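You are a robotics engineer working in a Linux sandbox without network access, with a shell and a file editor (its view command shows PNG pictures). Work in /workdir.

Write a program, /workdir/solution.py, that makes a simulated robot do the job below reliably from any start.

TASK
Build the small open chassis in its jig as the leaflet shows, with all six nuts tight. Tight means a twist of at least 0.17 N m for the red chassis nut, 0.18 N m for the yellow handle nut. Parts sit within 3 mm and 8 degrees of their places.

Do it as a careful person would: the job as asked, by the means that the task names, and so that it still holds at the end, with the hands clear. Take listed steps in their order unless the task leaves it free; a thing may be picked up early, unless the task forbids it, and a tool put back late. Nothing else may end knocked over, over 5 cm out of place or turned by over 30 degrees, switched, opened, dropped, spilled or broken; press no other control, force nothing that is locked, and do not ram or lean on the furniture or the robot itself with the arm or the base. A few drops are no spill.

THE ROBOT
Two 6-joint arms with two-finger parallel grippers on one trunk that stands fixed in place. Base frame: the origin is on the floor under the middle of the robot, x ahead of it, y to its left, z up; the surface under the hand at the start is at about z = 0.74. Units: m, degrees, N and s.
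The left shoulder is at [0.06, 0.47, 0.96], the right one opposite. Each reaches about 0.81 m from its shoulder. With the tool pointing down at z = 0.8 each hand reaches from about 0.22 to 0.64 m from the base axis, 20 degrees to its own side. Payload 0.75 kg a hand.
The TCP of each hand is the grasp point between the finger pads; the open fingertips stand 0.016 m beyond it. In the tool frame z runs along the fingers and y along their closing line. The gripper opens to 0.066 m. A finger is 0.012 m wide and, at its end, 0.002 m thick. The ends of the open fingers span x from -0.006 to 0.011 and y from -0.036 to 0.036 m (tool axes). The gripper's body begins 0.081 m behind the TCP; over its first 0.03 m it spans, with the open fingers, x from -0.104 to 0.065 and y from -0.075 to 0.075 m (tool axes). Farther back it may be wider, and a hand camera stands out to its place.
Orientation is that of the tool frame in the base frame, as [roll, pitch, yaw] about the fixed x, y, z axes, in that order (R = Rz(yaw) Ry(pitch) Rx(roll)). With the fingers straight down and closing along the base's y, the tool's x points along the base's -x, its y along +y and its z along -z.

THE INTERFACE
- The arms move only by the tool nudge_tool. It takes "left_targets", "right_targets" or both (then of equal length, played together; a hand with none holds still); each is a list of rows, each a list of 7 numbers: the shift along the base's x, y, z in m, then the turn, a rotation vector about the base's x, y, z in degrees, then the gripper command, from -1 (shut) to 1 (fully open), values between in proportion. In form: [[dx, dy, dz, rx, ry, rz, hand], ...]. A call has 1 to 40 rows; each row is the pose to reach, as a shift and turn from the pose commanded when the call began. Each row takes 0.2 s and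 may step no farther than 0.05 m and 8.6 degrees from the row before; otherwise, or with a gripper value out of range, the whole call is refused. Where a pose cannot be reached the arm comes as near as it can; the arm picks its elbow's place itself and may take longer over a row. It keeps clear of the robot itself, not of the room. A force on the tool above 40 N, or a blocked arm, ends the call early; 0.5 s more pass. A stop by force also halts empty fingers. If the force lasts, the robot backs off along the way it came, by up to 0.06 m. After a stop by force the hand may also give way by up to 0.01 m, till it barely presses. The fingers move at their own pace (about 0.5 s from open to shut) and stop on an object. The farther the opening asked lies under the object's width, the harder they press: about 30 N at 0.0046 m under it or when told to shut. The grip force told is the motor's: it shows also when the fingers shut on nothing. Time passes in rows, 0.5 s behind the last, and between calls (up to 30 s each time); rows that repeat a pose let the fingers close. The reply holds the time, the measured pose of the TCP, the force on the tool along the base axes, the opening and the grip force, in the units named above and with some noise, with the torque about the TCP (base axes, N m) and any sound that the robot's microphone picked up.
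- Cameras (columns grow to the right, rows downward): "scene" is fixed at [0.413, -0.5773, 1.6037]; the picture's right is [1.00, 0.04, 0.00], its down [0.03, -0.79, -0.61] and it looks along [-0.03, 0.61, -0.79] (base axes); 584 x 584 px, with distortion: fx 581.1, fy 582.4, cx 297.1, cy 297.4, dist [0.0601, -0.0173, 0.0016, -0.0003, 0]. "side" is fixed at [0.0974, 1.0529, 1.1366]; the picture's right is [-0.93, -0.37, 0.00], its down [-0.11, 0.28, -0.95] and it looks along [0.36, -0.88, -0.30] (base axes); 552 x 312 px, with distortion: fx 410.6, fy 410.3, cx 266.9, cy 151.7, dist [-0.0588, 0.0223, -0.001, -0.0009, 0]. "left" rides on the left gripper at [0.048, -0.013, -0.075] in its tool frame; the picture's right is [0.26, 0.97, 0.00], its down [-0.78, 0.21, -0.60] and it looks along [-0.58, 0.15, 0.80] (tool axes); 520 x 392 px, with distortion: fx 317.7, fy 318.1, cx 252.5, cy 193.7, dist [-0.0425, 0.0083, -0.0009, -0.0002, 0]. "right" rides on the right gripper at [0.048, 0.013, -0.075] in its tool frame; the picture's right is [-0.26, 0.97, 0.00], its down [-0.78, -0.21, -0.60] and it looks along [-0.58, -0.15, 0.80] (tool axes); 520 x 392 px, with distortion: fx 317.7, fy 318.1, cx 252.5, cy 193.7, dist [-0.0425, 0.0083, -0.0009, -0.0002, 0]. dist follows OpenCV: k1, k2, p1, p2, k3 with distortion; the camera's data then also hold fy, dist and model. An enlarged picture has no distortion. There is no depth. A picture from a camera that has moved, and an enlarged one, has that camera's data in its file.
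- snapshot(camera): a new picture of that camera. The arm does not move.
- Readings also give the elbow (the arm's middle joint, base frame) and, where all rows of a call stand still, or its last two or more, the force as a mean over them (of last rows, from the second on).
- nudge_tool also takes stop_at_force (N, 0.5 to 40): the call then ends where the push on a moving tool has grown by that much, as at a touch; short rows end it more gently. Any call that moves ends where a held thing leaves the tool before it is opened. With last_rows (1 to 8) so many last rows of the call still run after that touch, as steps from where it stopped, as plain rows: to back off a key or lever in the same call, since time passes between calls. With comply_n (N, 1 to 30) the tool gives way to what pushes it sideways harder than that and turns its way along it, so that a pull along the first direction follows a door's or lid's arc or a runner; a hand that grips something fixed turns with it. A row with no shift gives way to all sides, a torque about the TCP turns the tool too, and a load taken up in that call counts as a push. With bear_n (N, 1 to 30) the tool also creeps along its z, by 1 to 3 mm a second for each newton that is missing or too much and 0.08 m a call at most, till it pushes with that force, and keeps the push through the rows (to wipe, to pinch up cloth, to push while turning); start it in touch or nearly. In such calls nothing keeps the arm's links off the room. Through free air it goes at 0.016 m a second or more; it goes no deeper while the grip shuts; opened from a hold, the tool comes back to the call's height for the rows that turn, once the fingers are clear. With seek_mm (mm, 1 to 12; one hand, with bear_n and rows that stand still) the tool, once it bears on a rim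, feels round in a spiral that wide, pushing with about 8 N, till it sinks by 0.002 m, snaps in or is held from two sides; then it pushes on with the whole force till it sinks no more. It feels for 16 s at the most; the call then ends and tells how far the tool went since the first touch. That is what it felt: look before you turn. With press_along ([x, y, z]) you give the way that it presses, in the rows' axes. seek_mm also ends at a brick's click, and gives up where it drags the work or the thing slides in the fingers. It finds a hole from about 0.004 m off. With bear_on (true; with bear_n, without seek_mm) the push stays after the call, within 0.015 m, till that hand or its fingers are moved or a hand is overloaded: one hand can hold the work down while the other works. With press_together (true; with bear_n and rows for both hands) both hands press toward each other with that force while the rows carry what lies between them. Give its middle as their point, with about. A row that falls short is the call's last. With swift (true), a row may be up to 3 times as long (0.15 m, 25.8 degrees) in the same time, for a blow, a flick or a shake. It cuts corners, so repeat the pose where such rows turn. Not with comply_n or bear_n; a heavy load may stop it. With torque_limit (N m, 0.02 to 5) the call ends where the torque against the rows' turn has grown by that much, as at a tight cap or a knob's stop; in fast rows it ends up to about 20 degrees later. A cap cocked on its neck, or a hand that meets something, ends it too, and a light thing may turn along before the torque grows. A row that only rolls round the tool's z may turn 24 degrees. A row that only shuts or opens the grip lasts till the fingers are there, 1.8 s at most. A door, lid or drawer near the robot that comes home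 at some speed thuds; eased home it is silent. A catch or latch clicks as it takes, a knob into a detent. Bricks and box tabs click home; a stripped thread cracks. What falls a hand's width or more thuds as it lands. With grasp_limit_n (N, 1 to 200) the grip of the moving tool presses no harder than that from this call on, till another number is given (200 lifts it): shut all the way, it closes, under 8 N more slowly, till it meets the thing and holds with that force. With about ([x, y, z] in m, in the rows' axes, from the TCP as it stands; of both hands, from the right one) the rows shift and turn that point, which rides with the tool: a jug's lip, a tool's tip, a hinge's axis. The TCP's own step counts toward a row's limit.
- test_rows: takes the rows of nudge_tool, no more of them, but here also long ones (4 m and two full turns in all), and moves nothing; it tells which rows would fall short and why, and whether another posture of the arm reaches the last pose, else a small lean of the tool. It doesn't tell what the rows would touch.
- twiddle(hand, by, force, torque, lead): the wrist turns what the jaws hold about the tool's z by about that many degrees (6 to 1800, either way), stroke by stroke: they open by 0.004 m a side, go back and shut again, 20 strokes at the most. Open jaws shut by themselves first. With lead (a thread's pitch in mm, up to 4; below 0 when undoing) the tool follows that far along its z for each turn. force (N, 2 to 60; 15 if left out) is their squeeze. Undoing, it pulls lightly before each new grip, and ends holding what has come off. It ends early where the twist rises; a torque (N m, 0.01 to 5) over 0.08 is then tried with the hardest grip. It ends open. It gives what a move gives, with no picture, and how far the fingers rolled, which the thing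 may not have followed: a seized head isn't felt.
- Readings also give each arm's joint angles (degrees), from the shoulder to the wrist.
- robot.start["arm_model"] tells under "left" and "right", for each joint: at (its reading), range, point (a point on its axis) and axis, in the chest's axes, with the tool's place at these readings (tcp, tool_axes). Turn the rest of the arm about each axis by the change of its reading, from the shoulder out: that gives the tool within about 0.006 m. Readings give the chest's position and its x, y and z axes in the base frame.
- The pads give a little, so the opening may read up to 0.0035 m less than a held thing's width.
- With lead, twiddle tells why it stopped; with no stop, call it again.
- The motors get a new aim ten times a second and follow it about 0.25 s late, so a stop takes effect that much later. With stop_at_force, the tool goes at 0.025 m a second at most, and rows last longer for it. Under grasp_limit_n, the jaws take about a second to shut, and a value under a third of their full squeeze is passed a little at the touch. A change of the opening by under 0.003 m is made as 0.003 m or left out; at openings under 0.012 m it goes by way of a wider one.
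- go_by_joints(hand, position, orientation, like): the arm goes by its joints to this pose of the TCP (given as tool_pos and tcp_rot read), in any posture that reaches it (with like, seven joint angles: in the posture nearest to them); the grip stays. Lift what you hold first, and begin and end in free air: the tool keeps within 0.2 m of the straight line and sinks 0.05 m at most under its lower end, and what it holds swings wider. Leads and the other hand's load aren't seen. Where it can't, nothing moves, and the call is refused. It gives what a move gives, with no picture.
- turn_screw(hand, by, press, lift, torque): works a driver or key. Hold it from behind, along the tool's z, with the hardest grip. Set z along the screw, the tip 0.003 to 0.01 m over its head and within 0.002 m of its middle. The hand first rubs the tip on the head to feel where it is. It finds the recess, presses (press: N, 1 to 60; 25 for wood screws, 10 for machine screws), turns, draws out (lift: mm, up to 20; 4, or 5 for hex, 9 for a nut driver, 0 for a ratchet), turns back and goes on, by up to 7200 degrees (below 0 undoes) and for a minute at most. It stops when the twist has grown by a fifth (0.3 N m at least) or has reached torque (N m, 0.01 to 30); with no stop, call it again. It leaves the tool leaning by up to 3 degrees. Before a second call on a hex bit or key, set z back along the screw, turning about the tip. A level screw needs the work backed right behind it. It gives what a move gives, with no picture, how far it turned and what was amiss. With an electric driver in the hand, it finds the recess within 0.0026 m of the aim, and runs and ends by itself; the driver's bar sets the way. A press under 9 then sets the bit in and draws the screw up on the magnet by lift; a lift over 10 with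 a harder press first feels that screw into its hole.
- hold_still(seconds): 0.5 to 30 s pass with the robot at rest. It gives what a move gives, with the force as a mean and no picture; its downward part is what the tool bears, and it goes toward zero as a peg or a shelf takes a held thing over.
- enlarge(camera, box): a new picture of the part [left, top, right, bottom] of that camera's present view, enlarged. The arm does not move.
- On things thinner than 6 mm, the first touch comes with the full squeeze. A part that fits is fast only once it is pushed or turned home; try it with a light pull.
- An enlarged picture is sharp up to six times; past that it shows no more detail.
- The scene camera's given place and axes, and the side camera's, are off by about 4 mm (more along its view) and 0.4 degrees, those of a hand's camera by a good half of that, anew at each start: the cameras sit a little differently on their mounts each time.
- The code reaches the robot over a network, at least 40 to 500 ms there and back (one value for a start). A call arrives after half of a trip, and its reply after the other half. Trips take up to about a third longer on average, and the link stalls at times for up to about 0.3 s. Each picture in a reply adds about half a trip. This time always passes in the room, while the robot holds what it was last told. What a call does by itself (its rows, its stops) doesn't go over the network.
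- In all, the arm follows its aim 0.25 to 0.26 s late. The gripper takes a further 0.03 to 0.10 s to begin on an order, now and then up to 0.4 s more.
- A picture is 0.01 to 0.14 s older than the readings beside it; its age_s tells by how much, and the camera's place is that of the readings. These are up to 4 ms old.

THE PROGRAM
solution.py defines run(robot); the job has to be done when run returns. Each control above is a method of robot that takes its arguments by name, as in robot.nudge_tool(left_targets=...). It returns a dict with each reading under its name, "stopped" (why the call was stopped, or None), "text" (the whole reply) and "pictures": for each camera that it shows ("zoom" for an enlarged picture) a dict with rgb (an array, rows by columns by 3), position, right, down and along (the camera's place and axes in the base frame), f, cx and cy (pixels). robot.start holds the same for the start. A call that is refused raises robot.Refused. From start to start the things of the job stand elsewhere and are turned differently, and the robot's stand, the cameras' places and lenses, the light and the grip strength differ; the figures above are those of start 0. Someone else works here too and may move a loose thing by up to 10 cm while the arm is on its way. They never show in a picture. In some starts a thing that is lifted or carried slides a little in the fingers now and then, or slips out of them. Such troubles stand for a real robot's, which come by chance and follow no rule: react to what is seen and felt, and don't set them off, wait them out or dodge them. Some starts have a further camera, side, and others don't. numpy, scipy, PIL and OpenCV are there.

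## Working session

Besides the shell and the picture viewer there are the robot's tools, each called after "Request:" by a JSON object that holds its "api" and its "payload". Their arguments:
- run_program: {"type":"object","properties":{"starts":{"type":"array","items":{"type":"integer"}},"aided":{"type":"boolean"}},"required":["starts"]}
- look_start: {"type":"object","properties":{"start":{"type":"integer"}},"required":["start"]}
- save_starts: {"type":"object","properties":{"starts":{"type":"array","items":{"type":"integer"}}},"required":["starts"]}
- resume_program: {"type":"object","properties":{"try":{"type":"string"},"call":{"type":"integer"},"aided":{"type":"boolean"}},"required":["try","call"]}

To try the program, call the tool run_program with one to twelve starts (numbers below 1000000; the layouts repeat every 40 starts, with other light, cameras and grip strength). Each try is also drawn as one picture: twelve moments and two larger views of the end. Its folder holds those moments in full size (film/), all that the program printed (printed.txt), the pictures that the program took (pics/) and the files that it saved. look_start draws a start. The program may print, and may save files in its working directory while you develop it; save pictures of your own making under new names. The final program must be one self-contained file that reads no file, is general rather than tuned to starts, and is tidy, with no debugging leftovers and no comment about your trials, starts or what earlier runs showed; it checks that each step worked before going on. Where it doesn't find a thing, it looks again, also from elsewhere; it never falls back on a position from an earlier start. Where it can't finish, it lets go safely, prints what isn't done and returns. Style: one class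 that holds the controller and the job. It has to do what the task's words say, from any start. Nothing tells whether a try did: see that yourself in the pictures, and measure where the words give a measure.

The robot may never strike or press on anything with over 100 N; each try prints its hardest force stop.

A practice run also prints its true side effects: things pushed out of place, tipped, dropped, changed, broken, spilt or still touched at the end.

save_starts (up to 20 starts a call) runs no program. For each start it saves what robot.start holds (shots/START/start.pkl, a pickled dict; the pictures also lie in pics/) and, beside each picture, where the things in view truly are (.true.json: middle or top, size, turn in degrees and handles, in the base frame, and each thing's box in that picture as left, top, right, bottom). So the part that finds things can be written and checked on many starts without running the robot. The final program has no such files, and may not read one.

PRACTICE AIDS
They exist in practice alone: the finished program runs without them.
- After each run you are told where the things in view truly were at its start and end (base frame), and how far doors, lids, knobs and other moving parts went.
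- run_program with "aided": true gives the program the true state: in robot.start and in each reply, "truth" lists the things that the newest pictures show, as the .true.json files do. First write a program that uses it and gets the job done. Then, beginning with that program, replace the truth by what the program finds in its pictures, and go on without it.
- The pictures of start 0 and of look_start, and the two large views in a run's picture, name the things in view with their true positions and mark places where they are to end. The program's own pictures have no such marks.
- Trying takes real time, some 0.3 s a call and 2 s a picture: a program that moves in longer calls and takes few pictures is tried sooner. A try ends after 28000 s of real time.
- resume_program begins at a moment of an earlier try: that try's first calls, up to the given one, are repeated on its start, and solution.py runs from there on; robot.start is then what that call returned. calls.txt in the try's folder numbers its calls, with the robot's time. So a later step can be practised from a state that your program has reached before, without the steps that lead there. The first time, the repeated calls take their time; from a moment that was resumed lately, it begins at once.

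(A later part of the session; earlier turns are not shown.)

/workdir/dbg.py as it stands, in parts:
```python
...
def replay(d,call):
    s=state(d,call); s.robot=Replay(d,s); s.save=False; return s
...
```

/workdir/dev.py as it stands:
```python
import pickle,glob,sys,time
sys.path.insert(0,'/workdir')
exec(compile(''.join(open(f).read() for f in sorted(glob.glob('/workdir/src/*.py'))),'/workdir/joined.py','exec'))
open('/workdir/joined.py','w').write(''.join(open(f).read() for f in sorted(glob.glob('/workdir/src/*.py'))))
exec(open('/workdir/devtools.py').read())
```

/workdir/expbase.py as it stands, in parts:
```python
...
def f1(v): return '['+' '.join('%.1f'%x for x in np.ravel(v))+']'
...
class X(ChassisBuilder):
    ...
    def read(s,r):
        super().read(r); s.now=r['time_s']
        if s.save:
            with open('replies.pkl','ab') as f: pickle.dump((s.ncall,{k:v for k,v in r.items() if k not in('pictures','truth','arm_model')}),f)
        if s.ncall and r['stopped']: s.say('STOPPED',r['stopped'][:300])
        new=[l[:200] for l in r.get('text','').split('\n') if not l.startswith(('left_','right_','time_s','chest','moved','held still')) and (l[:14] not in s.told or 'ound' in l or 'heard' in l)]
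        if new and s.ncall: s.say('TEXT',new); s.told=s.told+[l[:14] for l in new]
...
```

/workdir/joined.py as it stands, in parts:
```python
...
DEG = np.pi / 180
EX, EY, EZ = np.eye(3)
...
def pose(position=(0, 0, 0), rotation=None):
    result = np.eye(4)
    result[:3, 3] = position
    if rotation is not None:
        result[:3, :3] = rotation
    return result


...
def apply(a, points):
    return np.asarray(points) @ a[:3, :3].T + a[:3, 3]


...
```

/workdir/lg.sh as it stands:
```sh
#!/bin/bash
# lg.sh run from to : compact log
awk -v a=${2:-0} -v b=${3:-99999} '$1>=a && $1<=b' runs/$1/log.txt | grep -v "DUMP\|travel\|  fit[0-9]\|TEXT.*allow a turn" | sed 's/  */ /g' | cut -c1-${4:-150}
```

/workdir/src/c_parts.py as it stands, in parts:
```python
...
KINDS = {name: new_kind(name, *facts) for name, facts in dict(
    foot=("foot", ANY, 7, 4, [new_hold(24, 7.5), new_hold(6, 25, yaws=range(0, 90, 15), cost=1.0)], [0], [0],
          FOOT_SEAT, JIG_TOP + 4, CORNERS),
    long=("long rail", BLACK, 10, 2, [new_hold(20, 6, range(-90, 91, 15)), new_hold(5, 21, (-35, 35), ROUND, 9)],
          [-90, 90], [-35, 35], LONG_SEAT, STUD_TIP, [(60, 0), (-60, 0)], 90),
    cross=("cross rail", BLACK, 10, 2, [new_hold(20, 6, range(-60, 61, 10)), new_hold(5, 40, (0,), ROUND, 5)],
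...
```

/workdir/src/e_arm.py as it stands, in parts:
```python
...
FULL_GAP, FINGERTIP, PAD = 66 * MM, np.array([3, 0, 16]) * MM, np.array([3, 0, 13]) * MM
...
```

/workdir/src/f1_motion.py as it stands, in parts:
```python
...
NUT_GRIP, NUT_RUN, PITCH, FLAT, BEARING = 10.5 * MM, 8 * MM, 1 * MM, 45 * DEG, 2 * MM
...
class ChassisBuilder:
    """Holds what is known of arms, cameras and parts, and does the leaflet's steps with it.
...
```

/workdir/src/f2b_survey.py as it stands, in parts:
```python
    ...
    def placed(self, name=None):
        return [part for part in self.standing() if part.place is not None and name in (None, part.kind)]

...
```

```bash
cd /workdir && cat dbg.py; ./lg.sh 026_start0 1100 1240 190; ./lg.sh 026_start5 1040 1060 190
```

```text
from dev import *
exec(open('/workdir/expbase.py').read())
def log(*a): print(*a)
def state(d,call): return X.load(Record(),glob.glob(f'runs/{d}/state_{call}_*')[0])

from util import loadpic
def picmap(d):
    calls=[int(l.split()[0]) for l in open(f'runs/{d}/calls.txt') if l.split()[3:4]==['enlarge']]
    pics=sorted(glob.glob(f'runs/{d}/pics/*_zoom.png'),key=lambda f:int(f.split('/')[-1].split('_')[0]))
    return dict(zip(calls[-len(pics):],pics))
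class Replay:
    """gives stored replies by call number"""
    class Refused(Exception): pass
    def __init__(s,d,x):
        s.pics=picmap(d); s.x=x; s.replies={}
        if os.path.exists(f'runs/{d}/replies.pkl'):
            f=open(f'runs/{d}/replies.pkl','rb')
            try:
                while True: k,r=pickle.load(f); s.replies[k]=r
            except EOFError: pass
    def enlarge(s,**k): return dict(pictures=dict(zoom=loadpic(s.pics[s.x.ncall])))
    def __getattr__(s,name):
        return lambda **k: s.replies[s.x.ncall]
def replay(d,call):
    s=state(d,call); s.robot=Replay(d,s); s.save=False; return s
def at_picture(s,arm,call):
    p=loadpic(s.robot.pics[call]); arm.q=joints_for(inverse(arm.shoulder)@camera_pose(p)@inverse(arm.given_mount)); s.update_tool(arm); s.ncall=call-1
1111 1996s settle 3 1.24 [1.6 0.1 6.8 0.2 -0.1 0.1]
1114 2002s picked gap 17.1 sq 29.2 tips in part [0.0 0.1 3.1]
1119 2010s measured carrier [-1.4 -1.1 13.3 0.0 -0.3 -0.1] F [1.1 2.8 3.0] gap 17.1
1123 2016s DELIVERED carrier [-190.9 -81.1 0.0 0.0 -0.0 -89.8] False
1124 2018s PLAN carrier left cost 1.6 w 18.000000000000004 tip [-20.0 0.0 3.4] lean 10 from [-190.9 -81.1 0.0 0.0 -0.0 -89.8] to [0.2 -35.0 42.6 0.0 0.0 0.0] 0.2s
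1136 2054s settle 1 1.18 [1.2 -0.3 3.7 -0.0 -0.3 -0.1]
1139 2060s picked gap 17.1 sq 30.0 tips in part [-20.8 0.1 2.9]
1144 2068s measured carrier [-0.2 -0.1 23.0 -0.5 -0.4 0.3] F [0.7 -0.8 3.6] gap 17.1
1162 2092s settle 18 0.36 [0.9 -1.0 4.5 -0.4 -0.5 -0.3]
1165 2092s measured carrier [0.8 -1.2 14.4 -0.5 -0.5 -0.5] F [10.2 -9.3 -5.9] gap 17.1
1165 2092s settle 0 0.40 [0.7 -0.8 4.7 -0.5 -0.5 -0.1]
1169 2096s measured carrier [-0.9 0.7 8.9 -0.1 0.0 -0.4] F [-5.4 5.8 3.7] gap 17.1
1173 2100s measured carrier [-0.4 0.3 8.3 -0.3 0.0 -0.3] F [1.5 -0.5 5.7] gap 17.1
1177 2103s measured carrier [-1.5 1.5 13.1 0.4 0.5 -0.6] F [0.4 -1.9 -7.9] gap 17.1
1189 2120s settle 12 0.53 [0.7 -0.2 3.5 -0.3 0.0 0.1]
1192 2120s measured carrier [0.7 -0.4 13.7 -0.2 -0.0 -0.2] F [-0.4 -0.1 -2.2] gap 17.1
1207 2140s settle 15 0.20 [0.8 -1.1 4.7 -0.5 -0.2 0.0]
1211 2142s measured carrier [-0.4 0.3 6.9 0.0 0.6 -0.3] F [0.9 -1.0 2.5] gap 17.1
1215 2145s measured carrier [1.0 -0.0 0.2 0.1 0.0 0.2] F [4.4 -4.3 6.9] gap 17.1
1220 2150s measured carrier [0.9 -0.0 0.2 0.1 0.1 0.2] F [4.2 -3.6 -5.7] gap 23.9
1220 2150s DELIVERED carrier [1.1 -35.3 42.6 0.0 0.0 -0.2] True
1221 2154s PLAN carrier right cost 2.2 w 18.000000000000004 tip [0.0 0.0 2.9] lean 5 from [16.4 -228.5 0.0 0.0 0.0 0.0] to [-189.5 -81.1 0.0 -0.0 0.0 90.0] relay 7.8s
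1233 2196s settle 1 0.57 [2.0 1.9 6.0 0.5 -0.6 -0.0]
1236 2201s picked gap 17.1 sq 29.8 tips in part [0.1 -0.1 1.0]
1237 2202s SETBACK RuntimeError('the board carrier cannot be put down anywhere') < next_step:2157 next_step:2003 deliver:2126 deliver:1767 landing:1601
1240 2210s SETBACK RuntimeError('the board carrier cannot be put down anywhere') < next_step:2157 next_step:2003 deliver:2126 deliver:1767 landing:1601
1040 1765s measured red [-0.3 -0.3 0.3 0.2 -0.0 -2.0] F [0.4 0.5 -6.2] gap 31.4
1040 1765s TIGHT red [-61.0 89.3 62.9 0.1 -0.1 43.0]
1041 1768s PLAN carrier right cost 2.1 w 18.000000000000004 tip [0.0 0.0 2.5] lean 0 from [3.4 -256.6 0.0 0.0 0.0 175.5] to [-187.8 -281.5 0.0 0.0 0.0 90.0] relay 14.2s
1053 1816s settle 1 0.12 [1.6 1.4 6.1 0.3 -0.3 0.0]
1056 1821s picked gap 16.9 sq 33.3 tips in part [0.8 0.1 1.1]
1057 1822s SETBACK RuntimeError('the board carrier cannot be put down anywhere') < next_step:2157 next_step:2003 deliver:2126 deliver:1767 landing:1601
1060 1831s SETBACK RuntimeError('the board carrier cannot be put down anywhere') < next_step:2157 next_step:2003 deliver:2126 deliver:1767 landing:1601
```

```bash
cd /workdir && ./lg.sh 026_start2 700 840 260 | grep -v settle; echo; ./lg.sh 026_start15 560 700 260 | grep -v settle
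```

```text
 703 932s measured red [1.0 -1.1 18.3 0.2 -0.8 1.7] F [21.8 -17.0 -2.5] gap 21.6
 707 934s measured red [2.5 -2.3 14.2 -0.1 -0.8 1.6] F [-0.2 0.8 1.6] gap 21.6
 711 936s measured red [7.9 -6.4 31.9 -0.8 -2.2 1.6] F [-3.0 1.6 -5.0] gap 21.6
 723 946s measured red [0.9 -1.2 19.7 0.1 -1.3 -0.1] F [20.0 -15.8 -2.1] gap 21.6
 746 968s measured red [0.7 -1.1 11.9 0.4 -0.3 -0.1] F [-12.0 9.3 1.6] gap 21.6
 750 970s measured red [1.6 -1.4 10.4 0.4 -0.4 -0.0] F [3.6 -2.9 2.4] gap 21.6
 754 972s measured red [-0.0 0.1 6.1 -0.2 -0.1 -0.0] F [22.7 -16.1 -2.6] gap 21.6
 759 976s measured red [-0.4 0.1 6.2 -0.0 -0.2 -0.7] F [3.3 -2.3 -6.9] gap 29.6
 759 976s DELIVERED red [60.1 89.8 68.7 0.0 -0.0 104.3] True
 760 978s STROKES left lean 10 -354 90
 764 981s measured red [0.0 -0.2 6.2 0.0 -0.1 -0.8] F [-4.1 3.0 2.3] gap 29.6
 769 986s measured red [-0.1 -0.2 6.2 -0.3 0.2 -0.5] F [-17.7 14.3 0.3] gap 29.6
 783 1040s SETBACK RuntimeError('the fingers have slipped off the red nut') < next_step:2157 next_step:2005 tighten:2144 tighten:1946 run_down:1906
 791 1050s SURVEY [533.7 86.7 802.5] missing {} 1s
 791 1050s carrier[22.7 -220.9 -0.0 0.0] carrier[56.4 -299.1 -0.0 0.0] handle[-9.8 -154.3 -0.0 0.0] yellow[214.9 -300.9 -0.0 0.0] red[49.1 -341.5 -0.0 0.0] red[-51.6 -347.0 0.0 0.0] upright[-72.6 139.8 0.0 0.0] yellow[-137.7 -408.8 -0.0 0.0] red[-126.4 -283.6 
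 792 1052s STROKES left lean 10 -354 90
 794 1059s felt 21.8/9 21.6/11 21.8/8 21.8/6 21.6/10 21.6/8 0.0/2
 797 1059s measured red [0.3 0.4 4.7 -0.0 -0.2 -0.6] F [-7.1 4.4 -0.7] gap 30.7
 802 1064s measured red [0.2 0.5 4.6 -0.1 0.5 -0.4] F [-16.6 14.4 0.6] gap 30.7
 819 1129s felt 21.8/6 21.8/3 21.8/1 21.8/8 21.8/3 21.8/6 21.8/8 21.8/0
 822 1129s measured red [-1.5 -1.3 6.8 1.3 -3.5 -0.5] F [-16.0 13.9 0.4] gap 31.7
 823 1131s SETBACK RuntimeError('the left hand is held up on its way') < next_step:2157 next_step:2005 tighten:2144 tighten:1946 run_down:1909 line_up:1891 expect:1164
 830 1140s SURVEY [533.7 86.7 802.5] missing {} 1s
 830 1140s carrier[22.7 -220.9 -0.0 0.0] carrier[56.4 -299.1 -0.0 0.0] handle[-9.8 -154.3 -0.0 0.0] yellow[214.9 -300.9 -0.0 0.0] red[49.1 -341.5 -0.0 0.0] red[-51.6 -347.0 0.0 0.0] upright[-72.6 139.8 0.0 0.0] yellow[-137.7 -408.8 -0.0 0.0] red[-126.4 -283.6 
 831 1142s STROKES left lean 10 -354 90
 836 1149s measured red [-1.3 -1.3 6.8 1.2 -4.2 -0.7] F [0.1 0.2 0.4] gap 30.9
 837 1151s SETBACK RuntimeError('the left hand is held up on its way') < next_step:2157 next_step:2005 tighten:2144 tighten:1942 line_up:1891 expect:1164

 581 986s felt 21.8/34 21.8/28 21.8/32 21.8/31 21.8/29 21.8/30 21.8/30 21.8/34 21.8/32 21.8/29 21.8/26 21.8/32 21.8/35 21.8/30 21.8/27 21.8/27
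 584 986s measured red [-0.0 -0.5 2.0 -1.0 0.0 0.9] F [11.4 -6.0 -8.8] gap 30.7
 607 1054s felt 21.8/29 21.8/31 21.8/28 21.8/35 21.8/30 21.8/28 21.8/30 21.8/30 21.8/30 21.8/34 21.8/32
 610 1054s measured red [-0.3 -4.7 0.9 -0.6 -1.7 0.9] F [11.5 -7.3 -9.9] gap 31.7
 615 1068s felt 21.8/27 21.8/33
 618 1068s measured red [0.4 -6.2 0.5 -2.2 -0.9 0.7] F [11.3 -7.6 -9.5] gap 30.7
 626 1080s felt 30.7/30 30.7/28 30.7/33 30.7/28 30.7/28 30.7/27
 634 1091s felt 21.3/34 21.3/31 21.3/14 21.3/33 21.3/34 21.3/32
 642 1102s felt 21.3/32 21.3/33 21.3/33 21.3/31 21.3/33 21.3/37
 650 1112s felt 21.4/30 21.3/31 21.3/31 21.3/32 21.3/31 21.3/32
 658 1123s felt 21.3/27 21.3/28 21.3/34 21.3/33 21.3/33 21.3/33
 666 1134s felt 21.4/28 21.3/30 21.3/28 21.3/33 21.3/31 21.3/35
 673 1142s felt 21.4/45 21.4/49 21.4/52 21.4/59 21.4/60 21.8/64
 673 1142s PULLED True
 678 1144s measured red [-0.2 -4.0 5.3 1.5 -2.2 1.0] F [22.8 -9.4 -7.1] gap 31.7
 678 1144s SETBACK RuntimeError('the red nut has not come tight') < next_step:2157 next_step:2005 tighten:2144 tighten:1955
 685 1155s SURVEY [590.4 86.3 802.5] missing {} 1s
 685 1155s handle[-66.5 -149.9 0.0 0.0] carrier[-78.8 -286.9 -0.0 0.0] carrier[141.5 -403.1 0.0 0.0] yellow[34.9 -473.1 0.0 0.0] upright[-18.4 405.1 0.0 0.0] red[46.7 -407.4 0.0 0.0] yellow[99.5 -307.6 0.0 0.0] red[-197.5 -324.8 0.0 0.0] red[-143.5 -224.1 0.0 
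 686 1157s STROKES left lean 45 -50 44
 691 1165s measured red [-0.3 -3.8 5.3 1.7 -2.0 0.9] F [-0.3 2.2 2.7] gap 30.7
 696 1169s measured red [-0.3 -3.5 5.8 1.1 -2.6 1.1] F [14.6 -8.7 -7.2] gap 30.7
```

```bash
cd /workdir && cat st.py; awk '$1>=520 && $1<=700' runs/026_start15/log.txt | grep "fit[0-9]\|STROKES\|DELIV" | sed 's/  */ /g' | cut -c1-200
```

```text
import sys,cv2,numpy as np
d=sys.argv[1]; ims=[cv2.imread(f'runs/{d}/fit{int(k):03d}.jpg') for k in sys.argv[2:]]
w=max(i.shape[1] for i in ims); ims=[np.pad(i,((0,0),(0,w-i.shape[1]),(0,0))) for i in ims]
cv2.imwrite('/tmp/v.png',np.vstack(ims))
 548 887s fit63 red m=0.61 n=142 d [-0.2 -4.2 -0.7 1.3 -0.0 -0.1] sd [0.1 0.1 0.1 0.5 0.4 1.9] eyes [0.51, 0.64, 0.44] [0.7 0.9 -3.7 -0.9 0.6 -0.0] 0.4s
 584 986s fit64 red m=0.45 n=113 d [0.3 3.7 -0.2 -1.6 0.7 0.8] sd [0.1 0.1 0.1 0.5 0.4 1.8] eyes [0.38, 0.63, 0.61] [-0.1 -1.6 2.3 -0.5 -0.5 0.1] 0.4s
 610 1054s fit65 red m=0.56 n=127 d [-0.3 -4.2 0.0 0.4 -1.7 -0.0] sd [0.1 0.1 0.1 0.6 0.4 1.9] eyes [0.46, 0.64, 0.46] [-0.4 1.7 -4.6 -0.0 0.5 0.0] 0.3s
 618 1068s fit66 red m=0.41 n=88 d [0.8 -1.5 -0.2 -1.6 0.8 -0.1] sd [0.2 0.2 0.2 1.0 0.7 1.9] eyes [0.42, 0.59, 0.46] [0.4 0.2 -0.1 -0.0 0.1 -0.1] 0.3s
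 678 1144s fit67 red m=0.75 n=252 d [-0.6 2.2 4.8 3.7 -1.4 0.3] sd [0.1 0.3 0.1 0.2 0.2 1.8] eyes [0.58, 0.5, 0.45] [-0.7 -3.2 7.8 1.5 -0.5 0.1] 0.3s
 686 1157s STROKES left lean 45 -50 44
 691 1165s fit68 red m=0.73 n=168 d [-0.1 0.2 -0.0 0.2 0.3 -0.1] sd [0.1 0.2 0.1 0.3 0.3 1.8] eyes [0.42, 0.55, 0.43] [0.7 -0.4 -0.9 -0.0 0.3 -0.1] 0.3s
 696 1169s fit69 red m=0.67 n=233 d [0.0 0.2 0.4 -0.6 -0.7 0.1] sd [0.1 0.1 0.1 0.3 0.3 1.8] eyes [0.38, 0.59, 0.48] [-1.0 0.2 -0.2 -0.6 -0.3 0.7] 0.4s
```

```bash
cd /workdir && python3 st.py 026_start15 64 65 67; awk '$1>=440 && $1<=548' runs/026_start15/log.txt | grep "fit[0-9]\|STROKES\|DELIV\|PLAN" | sed 's/  */ /g' | cut -c1-200
```

```text
 447 698s fit53 red m=0.67 n=121 d [-0.6 -0.2 -0.3 -0.0 -0.5 0.0] sd [0.3 1.0 0.4 0.5 0.6 1.9] eyes [0.69, 0.73, 0.63] [-0.5 0.3 0.1 -0.0 -0.0 0.1] 0.2s
 451 704s fit54 red m=0.54 n=94 d [0.1 0.3 0.0 -0.0 -0.0 -1.3] sd [1.6 1.6 0.0 0.0 0.0 2.3] eyes [0.54] [-0.0 -0.0 -0.6 -0.0 0.0 0.0] 0.1s
 451 704s DELIVERED red [-169.9 -0.8 -0.0 -0.0 0.0 73.7] False
 452 706s PLAN red left cost 1.2 w 24.0 tip [0.0 0.0 8.1] lean 25 from [-169.9 -0.8 -0.0 -0.0 0.0 73.7] to [59.5 90.4 62.6 0.0 0.0 0.0] 0.0s
 462 735s fit55 red m=0.65 n=114 d [-0.1 -0.4 0.0 0.0 0.0 -2.2] sd [1.5 1.5 0.0 0.0 0.0 3.0] eyes [0.65] [0.0 0.0 -0.6 -0.0 -0.0 0.0] 0.1s
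 472 750s fit56 red m=0.75 n=180 d [0.8 -1.1 -0.4 -0.3 0.1 -0.1] sd [0.2 0.3 0.1 0.3 0.4 1.9] eyes [0.6, 0.63, 0.6] [0.3 0.0 -0.4 0.0 0.2 0.0] 0.4s
 476 752s fit57 red m=0.74 n=175 d [0.0 0.1 -0.0 0.1 -0.1 -0.1] sd [0.2 0.3 0.1 0.3 0.4 1.9] eyes [0.57, 0.62, 0.6] [0.2 -0.1 0.1 0.1 0.1 -0.0] 0.4s
 493 769s fit58 red m=0.74 n=174 d [0.4 -0.2 -0.1 -0.0 0.1 -0.0] sd [0.2 0.3 0.1 0.3 0.4 1.9] eyes [0.58, 0.63, 0.6] [0.4 -0.1 0.3 0.1 0.1 -0.0] 0.4s
 497 771s fit59 red m=0.75 n=173 d [-0.0 -0.7 0.0 -0.5 -0.4 0.1] sd [0.2 0.3 0.1 0.3 0.4 1.9] eyes [0.55, 0.63, 0.59] [-0.2 -0.6 0.2 0.1 0.0 0.0] 0.4s
 502 775s fit60 red m=0.71 n=239 d [-0.4 0.1 -0.0 0.1 0.1 -0.6] sd [0.1 0.2 0.1 0.3 0.3 1.7] eyes [0.57, 0.63, 0.6] [0.0 -0.1 -0.4 -0.1 -0.1 0.2] 0.4s
 502 775s DELIVERED red [59.6 90.2 68.5 -0.0 0.0 74.4] True
 503 778s STROKES left lean 60 -50 44
 507 785s fit61 red m=0.70 n=176 d [-0.4 0.2 0.2 -0.2 0.1 0.1] sd [0.1 0.1 0.1 0.2 0.3 1.8] eyes [0.56, 0.6, 0.52] [-0.1 -0.2 -0.5 0.0 0.1 -0.0] 0.5s
 512 790s fit62 red m=0.56 n=116 d [0.1 -0.1 -0.0 -0.4 -0.7 0.7] sd [0.1 0.1 0.1 0.6 0.6 1.9] eyes [0.47, 0.64, 0.59] [-0.2 0.7 -0.4 0.0 -0.1 0.1] 0.4s
 548 887s fit63 red m=0.61 n=142 d [-0.2 -4.2 -0.7 1.3 -0.0 -0.1] sd [0.1 0.1 0.1 0.5 0.4 1.9] eyes [0.51, 0.64, 0.44] [0.7 0.9 -3.7 -0.9 0.6 -0.0] 0.4s
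```

View /tmp/v.png

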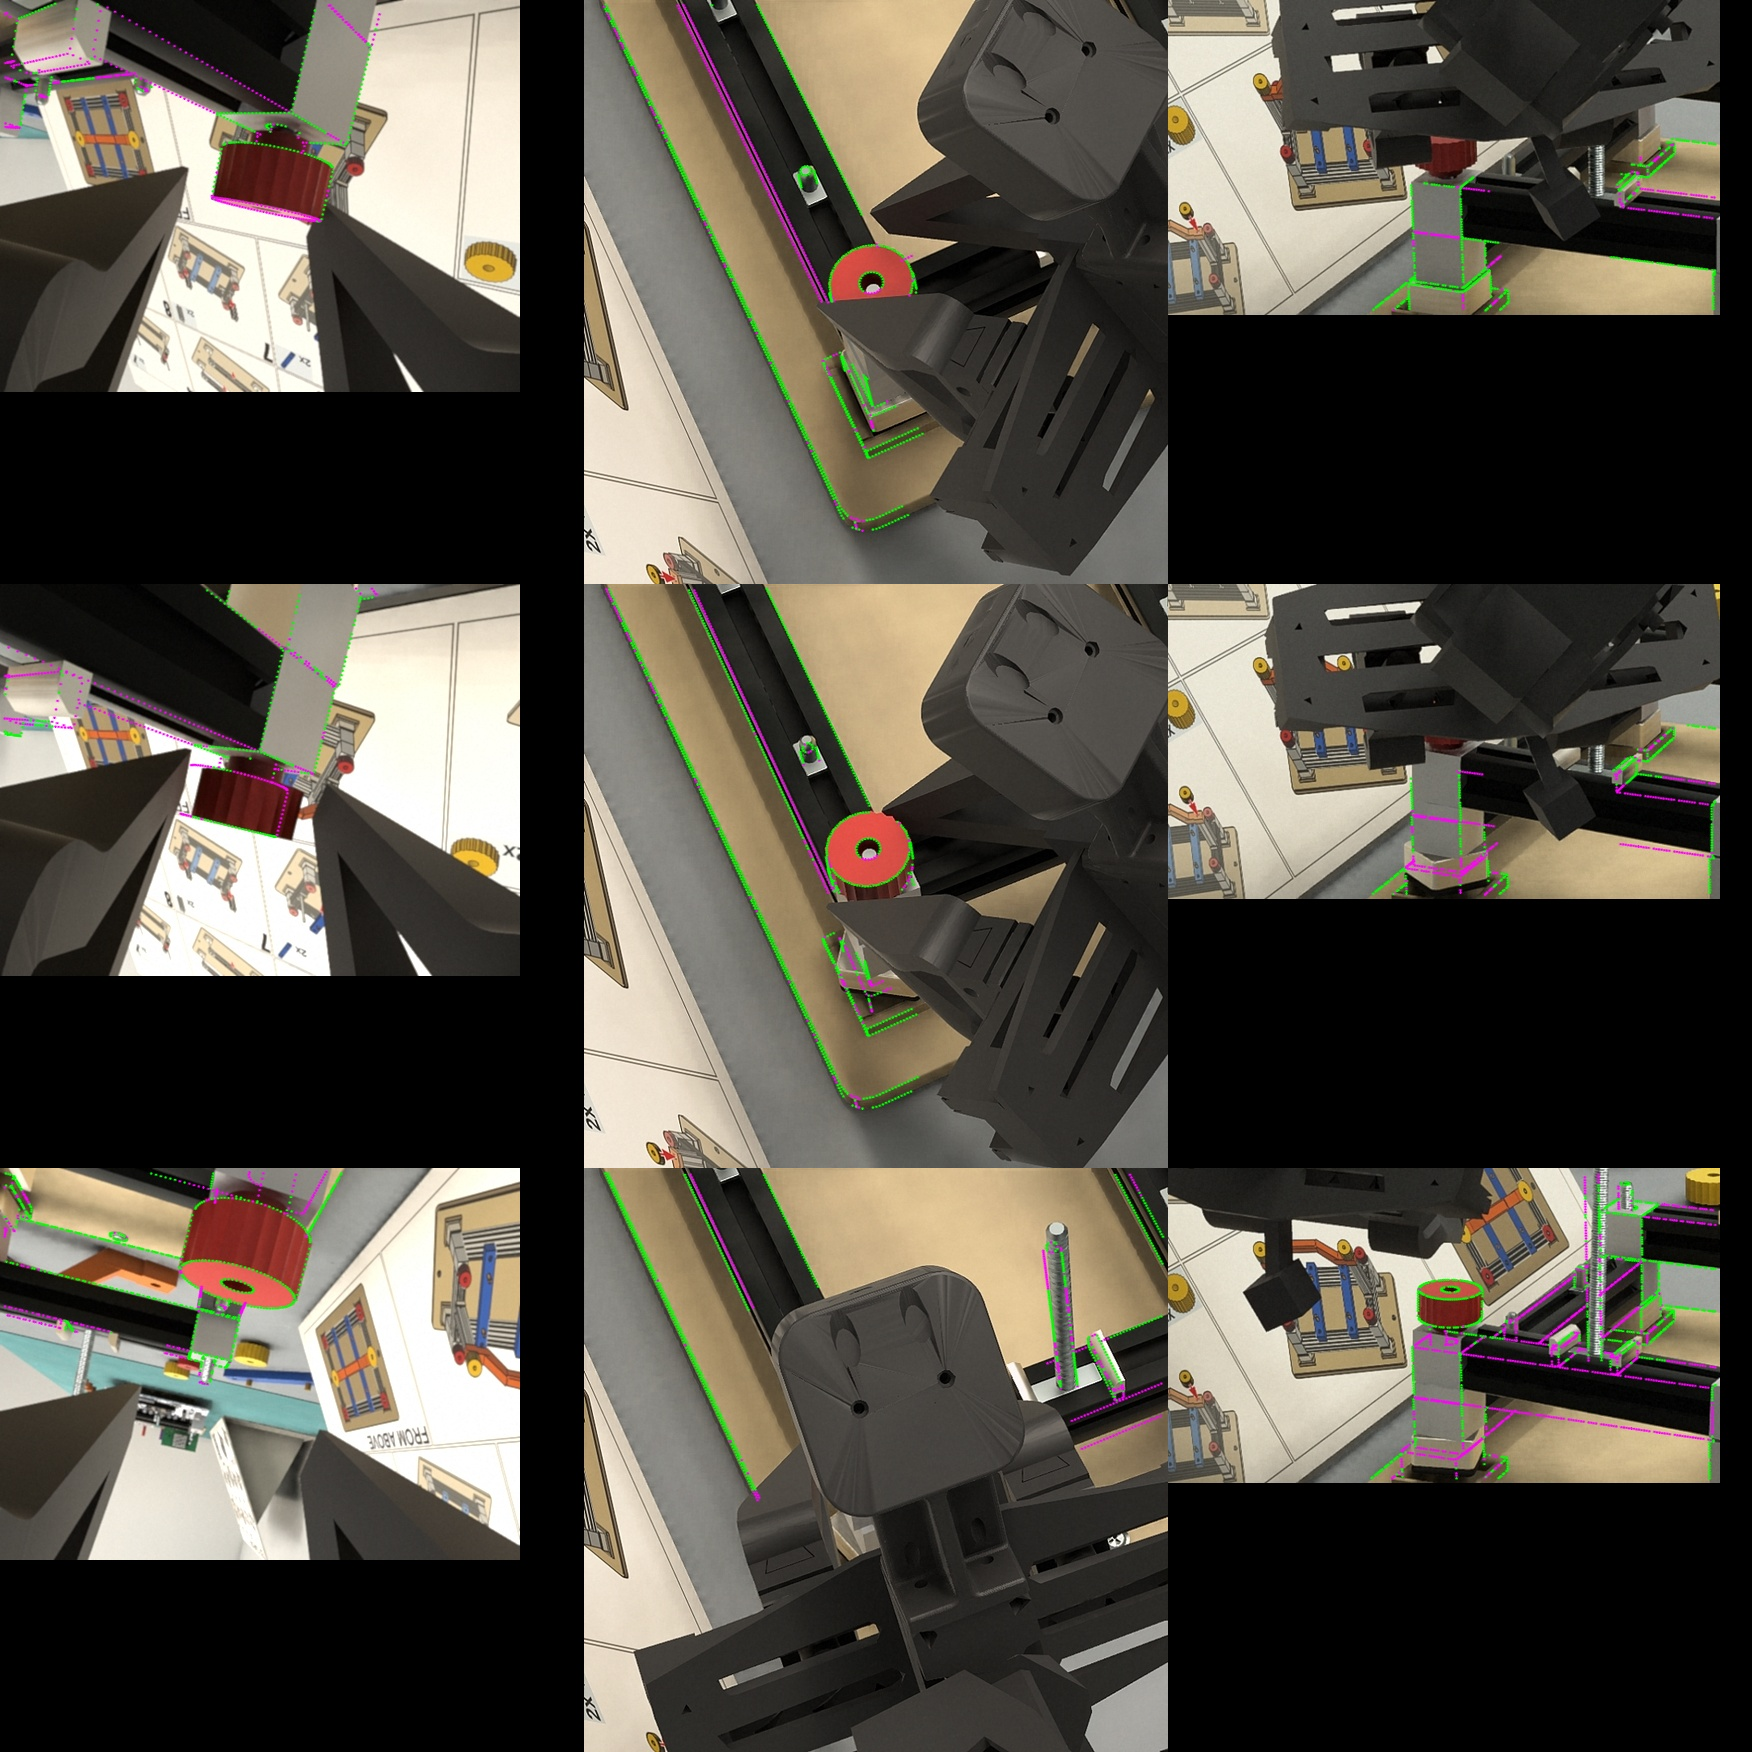

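```bash
cd /workdir && cat > r1.py <<'EOF'
from dbg import *
d,c0,a,b,hand=sys.argv[1],int(sys.argv[2]),int(sys.argv[3]),int(sys.argv[4]),sys.argv[5]
s=replay(d,c0); arm=s.arms[hand]
nut=[p for p in s.placed() if KINDS[p.kind].nut and not p.tight][0]
seat=(s.jig.pose@nut.place)[:3,3]
out=[]
for k in range(a,b):
    if k not in s.robot.replies: out.append('|'); continue
    ChassisBuilder.read(s,s.robot.replies[k])
    p=(apply(arm.tool,PAD)-seat-EZ*NUT_GRIP)*1e3
    out.append(f"{k}:{p[0]:.1f},{p[1]:.1f},{p[2]:.1f} g{arm.gap*1e3:.0f} Fz{arm.force[2]:.0f}")
print('  '.join(out)); print(arm.q/DEG)
EOF
ls runs/026_start15 | grep state | head -30 | tr '\n' ' '; python3 r1.py 026_start15 503 504 615 left; python3 r1.py 026_start2 760 761 824 left
```

```text
state_1025_2075.7_-24.pkl state_1033_2087.7_-33.pkl state_1112_2294.8_-24.pkl state_1120_2306.8_-33.pkl state_113_242.9_60.pkl state_142_270.1_60.pkl state_1564_3542.2_-34.pkl state_1571_3551.5_-32.pkl state_157_304.9_-49.pkl state_177_323.3_-44.pkl state_191_348.6_-11.pkl state_2015_4725.4_-34.pkl state_2022_4736.2_-23.pkl state_218_377.0_-58.pkl state_231_404.3_-54.pkl state_2332_5482.4_-33.pkl state_2339_5493.8_-42.pkl state_275_453.9_-24.pkl state_288_478.9_-35.pkl state_311_502.0_-45.pkl state_326_526.4_-18.pkl state_359_557.5_-45.pkl state_372_578.2_-22.pkl state_381_592.9_-54.pkl state_398_631.8_60.pkl state_430_663.3_60.pkl state_443_689.8_60.pkl state_452_705.5_60.pkl state_468_743.8_-59.pkl state_47_143.6_60.pkl 504:-3.7,16.8,31.8 g30 Fz4  |  |  |  508:0.7,0.2,7.3 g30 Fz5  509:1.1,-1.6,7.1 g30 Fz-8  |  |  |  513:2.4,-1.4,8.0 g30 Fz-2  514:0.9,-2.6,7.5 g23 Fz4  515:1.6,-1.8,7.2 g31 Fz-9  516:0.7,-1.9,7.4 g23 Fz6  517:1.4,-2.9,7.1 g31 Fz-9  518:0.7,-2.3,7.3 g23 Fz6  519:1.0,-2.3,7.1 g31 Fz-8  520:0.8,-2.8,6.7 g23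 Fz4  521:0.9,-2.1,5.7 g31 Fz-9  522:0.7,-1.6,6.3 g23 Fz4  523:0.7,-2.4,6.4 g31 Fz-8  524:1.0,-1.8,6.8 g23 Fz5  525:1.3,-2.6,6.3 g31 Fz-10  526:0.8,-1.8,5.5 g23 Fz4  527:2.3,-1.3,6.2 g31 Fz-10  528:0.7,-0.9,5.7 g22 Fz5  529:1.4,-3.1,6.3 g31 Fz-9  530:0.7,-2.8,6.1 g22 Fz5  531:1.2,-2.3,6.2 g31 Fz-10  532:0.4,-2.1,6.2 g22 Fz4  533:1.5,-2.9,6.8 g31 Fz-9  534:0.5,-2.8,6.7 g22 Fz4  535:1.0,-2.6,6.2 g31 Fz-9  536:0.8,-3.3,6.6 g22 Fz5  537:1.2,-2.7,6.2 g31 Fz-8  538:0.6,-2.0,5.5 g22 Fz5  539:2.1,-2.2,5.7 g31 Fz-9  540:0.8,-2.3,5.9 g22 Fz4  541:2.9,-2.1,6.0 g31 Fz-8  542:0.1,-4.5,8.7 g22 Fz6  543:0.3,-2.0,5.1 g31 Fz-9  544:0.3,-2.4,5.3 g22 Fz6  545:0.9,-2.2,5.7 g31 Fz-9  |  |  |  549:-0.3,-6.4,7.3 g31 Fz-8  550:-0.1,-7.3,7.0 g22 Fz4  551:0.5,-5.8,8.3 g31 Fz-10  552:0.7,-7.1,8.4 g22 Fz5  553:1.5,-6.3,7.3 g31 Fz-9  554:0.1,-8.0,9.9 g22 Fz7  555:1.3,-5.8,7.7 g31 Fz-9  556:0.3,-6.1,6.9 g22 Fz4  557:1.6,-6.8,7.8 g31 Fz-8  558:0.3,-6.6,7.5 g22 Fz5  559:1.5,-4.9,7.7 g31 Fz-9  560:0.3,-6.5,7.4 g22 Fz5  561:1.6,-5.5,7.0 g31 Fz-8  562:-0.0,-6.0,5.8 g22 Fz4  563:1.5,-6.3,7.8 g31 Fz-8  564:0.1,-5.5,6.8 g22 Fz5  565:0.9,-5.8,7.5 g31 Fz-9  566:-0.0,-6.8,7.5 g22 Fz5  567:1.8,-5.0,7.6 g31 Fz-9  568:0.3,-6.3,6.6 g22 Fz6  569:1.3,-5.2,7.8 g31 Fz-9  570:0.4,-7.2,8.1 g22 Fz6  571:1.1,-6.2,7.1 g31 Fz-10  572:0.2,-6.3,7.2 g22 Fz6  573:1.4,-5.4,7.0 g31 Fz-9  574:0.2,-6.2,7.0 g22 Fz4  575:1.0,-5.4,6.5 g32 Fz-9  576:0.2,-6.9,6.5 g22 Fz5  577:1.3,-5.9,6.6 g31 Fz-9  578:0.4,-6.5,6.4 g22 Fz4  579:2.3,-5.7,6.9 g31 Fz-9  580:0.5,-7.5,6.7 g22 Fz5  581:1.9,-6.3,7.4 g31 Fz-9  |  |  |  585:2.0,-1.8,4.1 g31 Fz-9  586:1.1,-2.1,3.5 g22 Fz5  587:0.9,-2.4,2.3 g31 Fz-9  588:0.0,-1.0,2.4 g22 Fz5  589:1.2,-1.6,2.1 g31 Fz-8  590:0.5,-3.5,5.3 g22 Fz6  591:1.0,-1.9,1.7 g31 Fz-9  592:0.6,-3.5,2.5 g22 Fz5  593:1.8,-1.2,3.3 g31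 Fz-9  594:0.3,-3.3,3.3 g22 Fz4  595:0.4,-2.4,2.8 g31 Fz-10  596:0.9,-2.2,3.1 g22 Fz6  597:1.1,-2.5,1.8 g31 Fz-9  598:2.2,-0.8,2.9 g22 Fz5  599:1.0,-1.8,2.0 g31 Fz-10  600:1.9,-0.5,2.2 g22 Fz4  601:1.2,-2.8,2.2 g32 Fz-9  602:2.1,-0.5,2.3 g22 Fz5  603:1.2,-1.8,1.9 g32 Fz-9  604:1.8,0.0,2.3 g22 Fz5  605:0.8,-2.0,1.5 g32 Fz-10  606:2.0,-0.1,2.1 g22 Fz5  607:1.1,-1.9,2.0 g32 Fz-10  |  |  |  611:1.4,-7.2,5.7 g32 Fz-7  612:1.5,-6.7,6.9 g22 Fz5  613:1.2,-8.4,7.0 g31 Fz-9  614:1.1,-6.2,7.2 g22 Fz4
[-22.    66.13  42.38 -59.73  67.03  94.66]
761:-2.9,-0.1,41.6 g30 Fz2  |  |  |  765:-0.8,-0.6,6.8 g30 Fz3  766:3.0,-2.8,12.0 g30 Fz0  |  |  |  770:0.3,-0.5,6.8 g30 Fz-2  771:0.3,-2.7,6.7 g22 Fz0  772:3.2,-0.2,12.3 g31 Fz-1  773:0.4,-4.5,9.2 g22 Fz1  774:3.0,-1.7,11.6 g32 Fz-0  775:0.3,-4.1,7.7 g22 Fz0  776:2.8,-0.3,11.0 g32 Fz-0  777:0.3,-4.1,8.0 g22 Fz-0  778:3.5,-2.5,12.8 g32 Fz0  779:0.3,-4.5,8.4 g22 Fz0  780:2.2,-1.3,9.8 g32 Fz0  781:0.4,-4.9,8.4 g22 Fz1  782:2.5,-1.8,12.3 g32 Fz-0  783:1.8,-3.2,11.8 g0 Fz1  784:1.8,-3.2,11.9 g0 Fz3  785:2.6,-3.4,12.7 g12 Fz2  786:5.8,-4.5,58.2 g12 Fz-2  787:-84.3,81.4,181.2 g12 Fz4  788:-84.3,81.5,181.1 g66 Fz-1  |  |  |  792:-84.3,81.5,181.1 g66 Fz0  793:-4.0,1.7,38.3 g66 Fz-1  794:-4.3,1.6,36.5 g31 Fz-1  |  |  |  798:0.1,-0.7,4.8 g31 Fz3  799:3.1,-1.6,11.5 g31 Fz1  |  |  |  803:0.2,0.3,3.0 g31 Fz-0  804:2.5,0.3,6.3 g22 Fz-0  805:2.0,-1.6,11.3 g31 Fz0  806:1.5,-2.6,9.9 g22 Fz1  807:2.7,-0.5,11.3 g32 Fz0  808:2.2,-2.3,10.1 g22 Fz1  809:2.7,-1.0,11.0 g32 Fz-0  810:1.4,-2.6,9.1 g22 Fz1  811:3.2,-0.7,11.5 g32 Fz2  812:3.0,-2.8,10.7 g22 Fz1  813:2.2,-1.2,10.3 g32 Fz-1  814:1.4,-0.7,7.9 g22 Fz-1  815:2.8,-1.1,10.7 g32 Fz0  816:1.3,-3.5,9.1 g22 Fz1  817:2.7,-1.1,9.7 g32 Fz-0  818:0.3,-2.8,6.9 g22 Fz1  819:1.7,-0.3,9.5 g32 Fz0  |  |  |  823:1.3,-1.7,14.0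 g32 Fz0
[-40.35  57.91  37.62   5.53  75.66 -44.31]
```

```bash
cd /workdir && awk '$1>=760 && $1<=840' runs/026_start12/log.txt | grep -v "  fit[0-9]\|DUMP" | sed 's/  */ /g' | cut -c1-250; sed -n 822,834p runs/026_start12/calls.txt | cut -c1-220
```

```text
 781 1010s settle 34 inf [-2.0 -1.2 0.2 3.2 -3.7 -0.6]
 784 1010s measured red [-2.6 -0.8 14.8 9.6 -6.4 -1.1] F [20.7 16.7 -4.9] gap 21.2
 788 1012s measured red [-2.3 -0.0 15.3 10.8 -6.7 -1.3] F [11.7 9.1 26.2] gap 21.1
 793 1015s measured red [-3.9 -0.6 52.6 11.7 -5.5 -1.2] F [18.5 13.8 -4.1] gap 21.2
 823 1070s settle 30 inf [-47.7 -44.4 -30.8 -3.6 5.6 2.2]
 826 1070s measured red [-43.5 -40.3 -14.2 5.6 0.4 1.8] F [-9.5 -8.4 1.4] gap 21.2
 828 1072s SETBACK Refused('row 7 steps farther than a row can; nothing moved') < next_step:2157 next_step:2003 deliver:2126 deliver:1773 insert:1790 enter:1810 settle:2117 settle:1136 follow:1097 _answer:54
 833 1085s STOPPED stopped in row 25 (right hand): the force on the tool passed its limit at 64 N (the readings are from after the stop); the commanded pose is now the measured one
 833 1085s TEXT ['stops so far: 1, the hardest at 64 N', 'stopped in row 25 (right hand): the force on the tool passed its limit at 64 N (the readings are from after the stop); the commanded pose is now the measured one']
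 833 1085s SETBACK RuntimeError('stopped in row 25 (right hand): the force on the tool passed its limit at 64 N (the readings are from after the stop); the commanded pose is now the measured one') < next_step:2157 next_step:2003 deliver:2126 deliver:
 838 1096s STOPPED stopped in row 11 (right hand): the force on the tool passed its limit at 59 N (the readings are from after the stop); the commanded pose is now the measured one
 838 1096s SETBACK RuntimeError('stopped in row 11 (right hand): the force on the tool passed its limit at 59 N (the readings are from after the stop); the commanded pose is now the measured one') < next_step:2157 next_step:2003 deliver:2126 deliver:
822 1068.7 s nudge_tool
823 1070.3 s nudge_tool
824 1070.4 s enlarge
825 1070.6 s enlarge
826 1070.7 s enlarge
827 1072.0 s go_by_joints
828 1073.1 s hold_still
829 1074.0 s go_by_joints
830 1076.4 s nudge_tool
831 1077.5 s hold_still
832 1084.9 s nudge_tool
833 1086.0 s hold_still
834 1086.9 s go_by_joints
```

View /workdir/runs/026_start12/film.png

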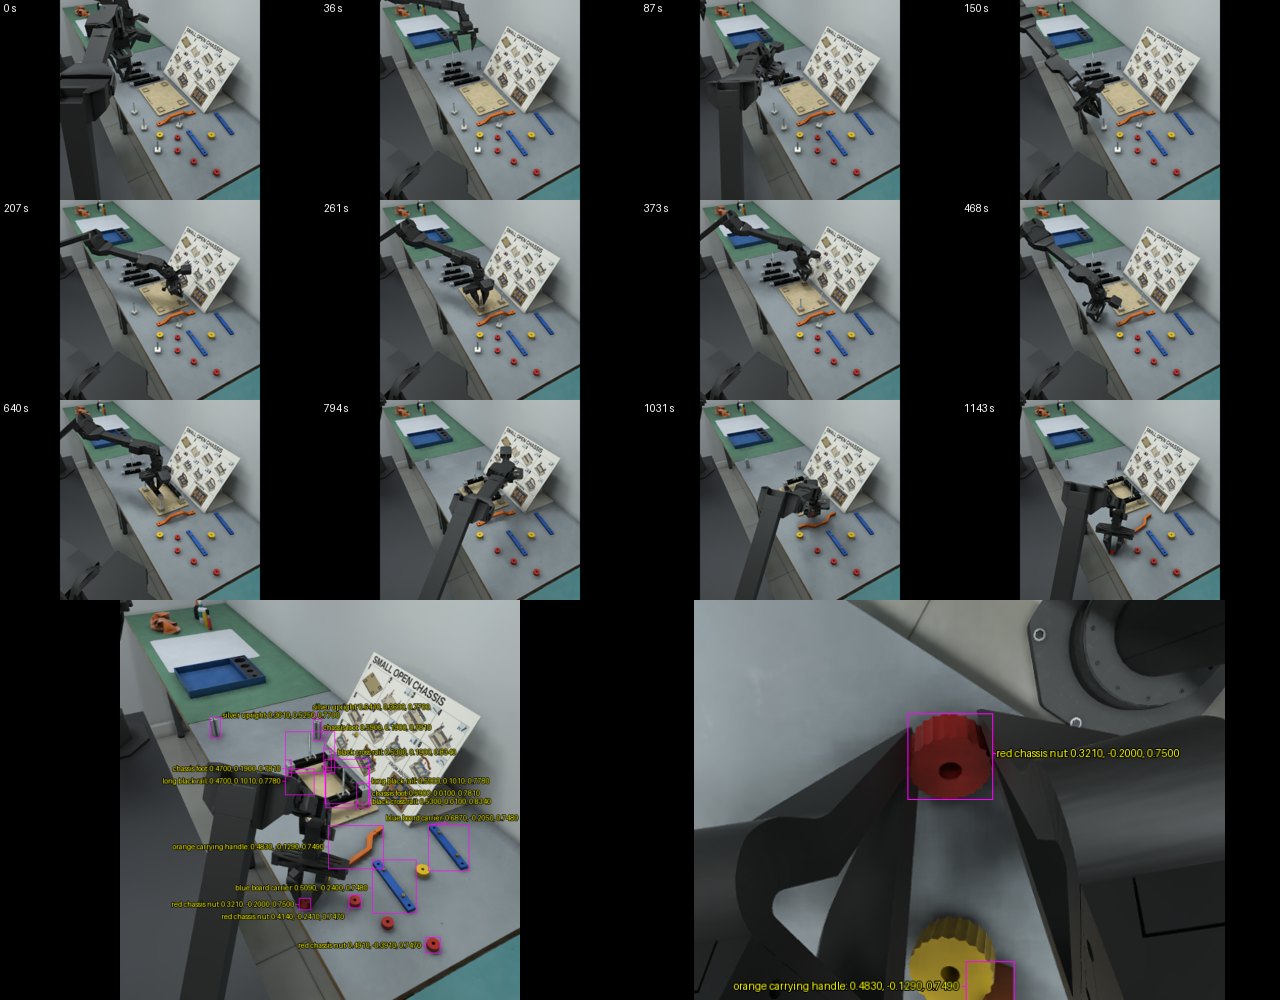

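```bash
cd /workdir && awk '$1>=560 && $1<=790' runs/026_start12/log.txt | grep -v "  fit[0-9]\|DUMP" | sed 's/  */ /g' | cut -c1-210; cat > r2.py <<'EOF'
from dbg import *
d,c0,a,b,hand=sys.argv[1],int(sys.argv[2]),int(sys.argv[3]),int(sys.argv[4]),sys.argv[5]
s=replay(d,c0); arm=s.arms[hand]; print('extra',f1(arm.extra.T/DEG),'errors',f1(arm.errors[:6]/DEG))
for k in range(a,b):
    if k not in s.robot.replies: continue
    r=s.robot.replies[k]; ChassisBuilder.read(s,r)
    print(k,f1(arm.q/DEG),f1((apply(arm.tool,PAD)-s.jig.pose[:3,3])*1e3),'F',f1(arm.force),[l[:110] for l in r['text'].split('\n') if 'reach' in l])
EOF
ls runs/026_start12 | grep state | sort -t_ -k2 -n | tail -9 | tr '\n' ' '
```

```text
 561 801s settle 4 0.37 [0.3 0.3 4.0 0.3 0.6 -0.3]
 564 801s measured red [0.7 0.5 15.8 0.3 0.6 -0.2] F [-18.2 -14.3 2.0] gap 21.3
 594 832s settle 30 inf [0.6 -1.4 -1.0 -2.0 2.4 -1.0]
 597 832s measured red [1.0 -1.4 11.8 -1.2 1.9 -1.1] F [20.7 15.4 -3.4] gap 21.3
 621 858s settle 24 0.95 [0.9 1.0 3.3 -1.8 1.3 -1.4]
 624 858s measured red [4.7 -1.7 15.4 -1.4 1.0 -1.3] F [-9.5 -7.6 3.9] gap 21.3
 637 872s settle 13 0.79 [0.4 0.0 4.0 -1.9 1.6 -0.8]
 640 872s measured red [4.4 -2.3 16.3 -1.9 1.5 -0.8] F [-3.4 -4.0 2.5] gap 21.2
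 644 874s measured red [3.7 -3.0 12.3 -1.8 1.6 -0.9] F [-11.1 -8.7 4.8] gap 21.2
 648 876s measured red [4.4 -2.7 18.2 -2.0 1.4 -0.8] F [-10.1 -8.3 1.5] gap 21.2
 678 908s settle 30 inf [-0.5 0.6 1.8 0.4 1.0 -0.2]
 681 908s measured red [0.4 0.4 16.3 3.2 -2.5 -0.3] F [10.0 8.3 -5.5] gap 21.2
 711 941s settle 30 inf [1.9 0.5 5.8 1.8 -3.5 -1.3]
 714 941s measured red [0.7 -1.6 19.5 2.2 -3.5 -1.3] F [13.6 11.3 -5.4] gap 21.2
 744 974s settle 30 inf [0.8 7.3 8.2 3.5 -3.6 -2.2]
 747 974s measured red [-0.9 6.3 23.8 4.2 -3.9 -2.3] F [-4.0 -1.9 17.4] gap 21.2
 748 976s TEXT ['right hand out of reach, approached as far as the arm can: row 1 (row 1: joint 2 at its end (1 is at the shoulder); short by 0.005 m and 3.0 degrees)']
 781 1010s settle 34 inf [-2.0 -1.2 0.2 3.2 -3.7 -0.6]
 784 1010s measured red [-2.6 -0.8 14.8 9.6 -6.4 -1.1] F [20.7 16.7 -4.9] gap 21.2
 788 1012s measured red [-2.3 -0.0 15.3 10.8 -6.7 -1.3] F [11.7 9.1 26.2] gap 21.1
state_837_1091.9_60.pkl state_839_1097.5_60.pkl state_842_1103.5_60.pkl state_844_1109.0_60.pkl state_847_1114.9_60.pkl state_849_1120.6_60.pkl state_852_1126.6_60.pkl state_854_1132.5_60.pkl state_857_1138.5_60.pkl 
```

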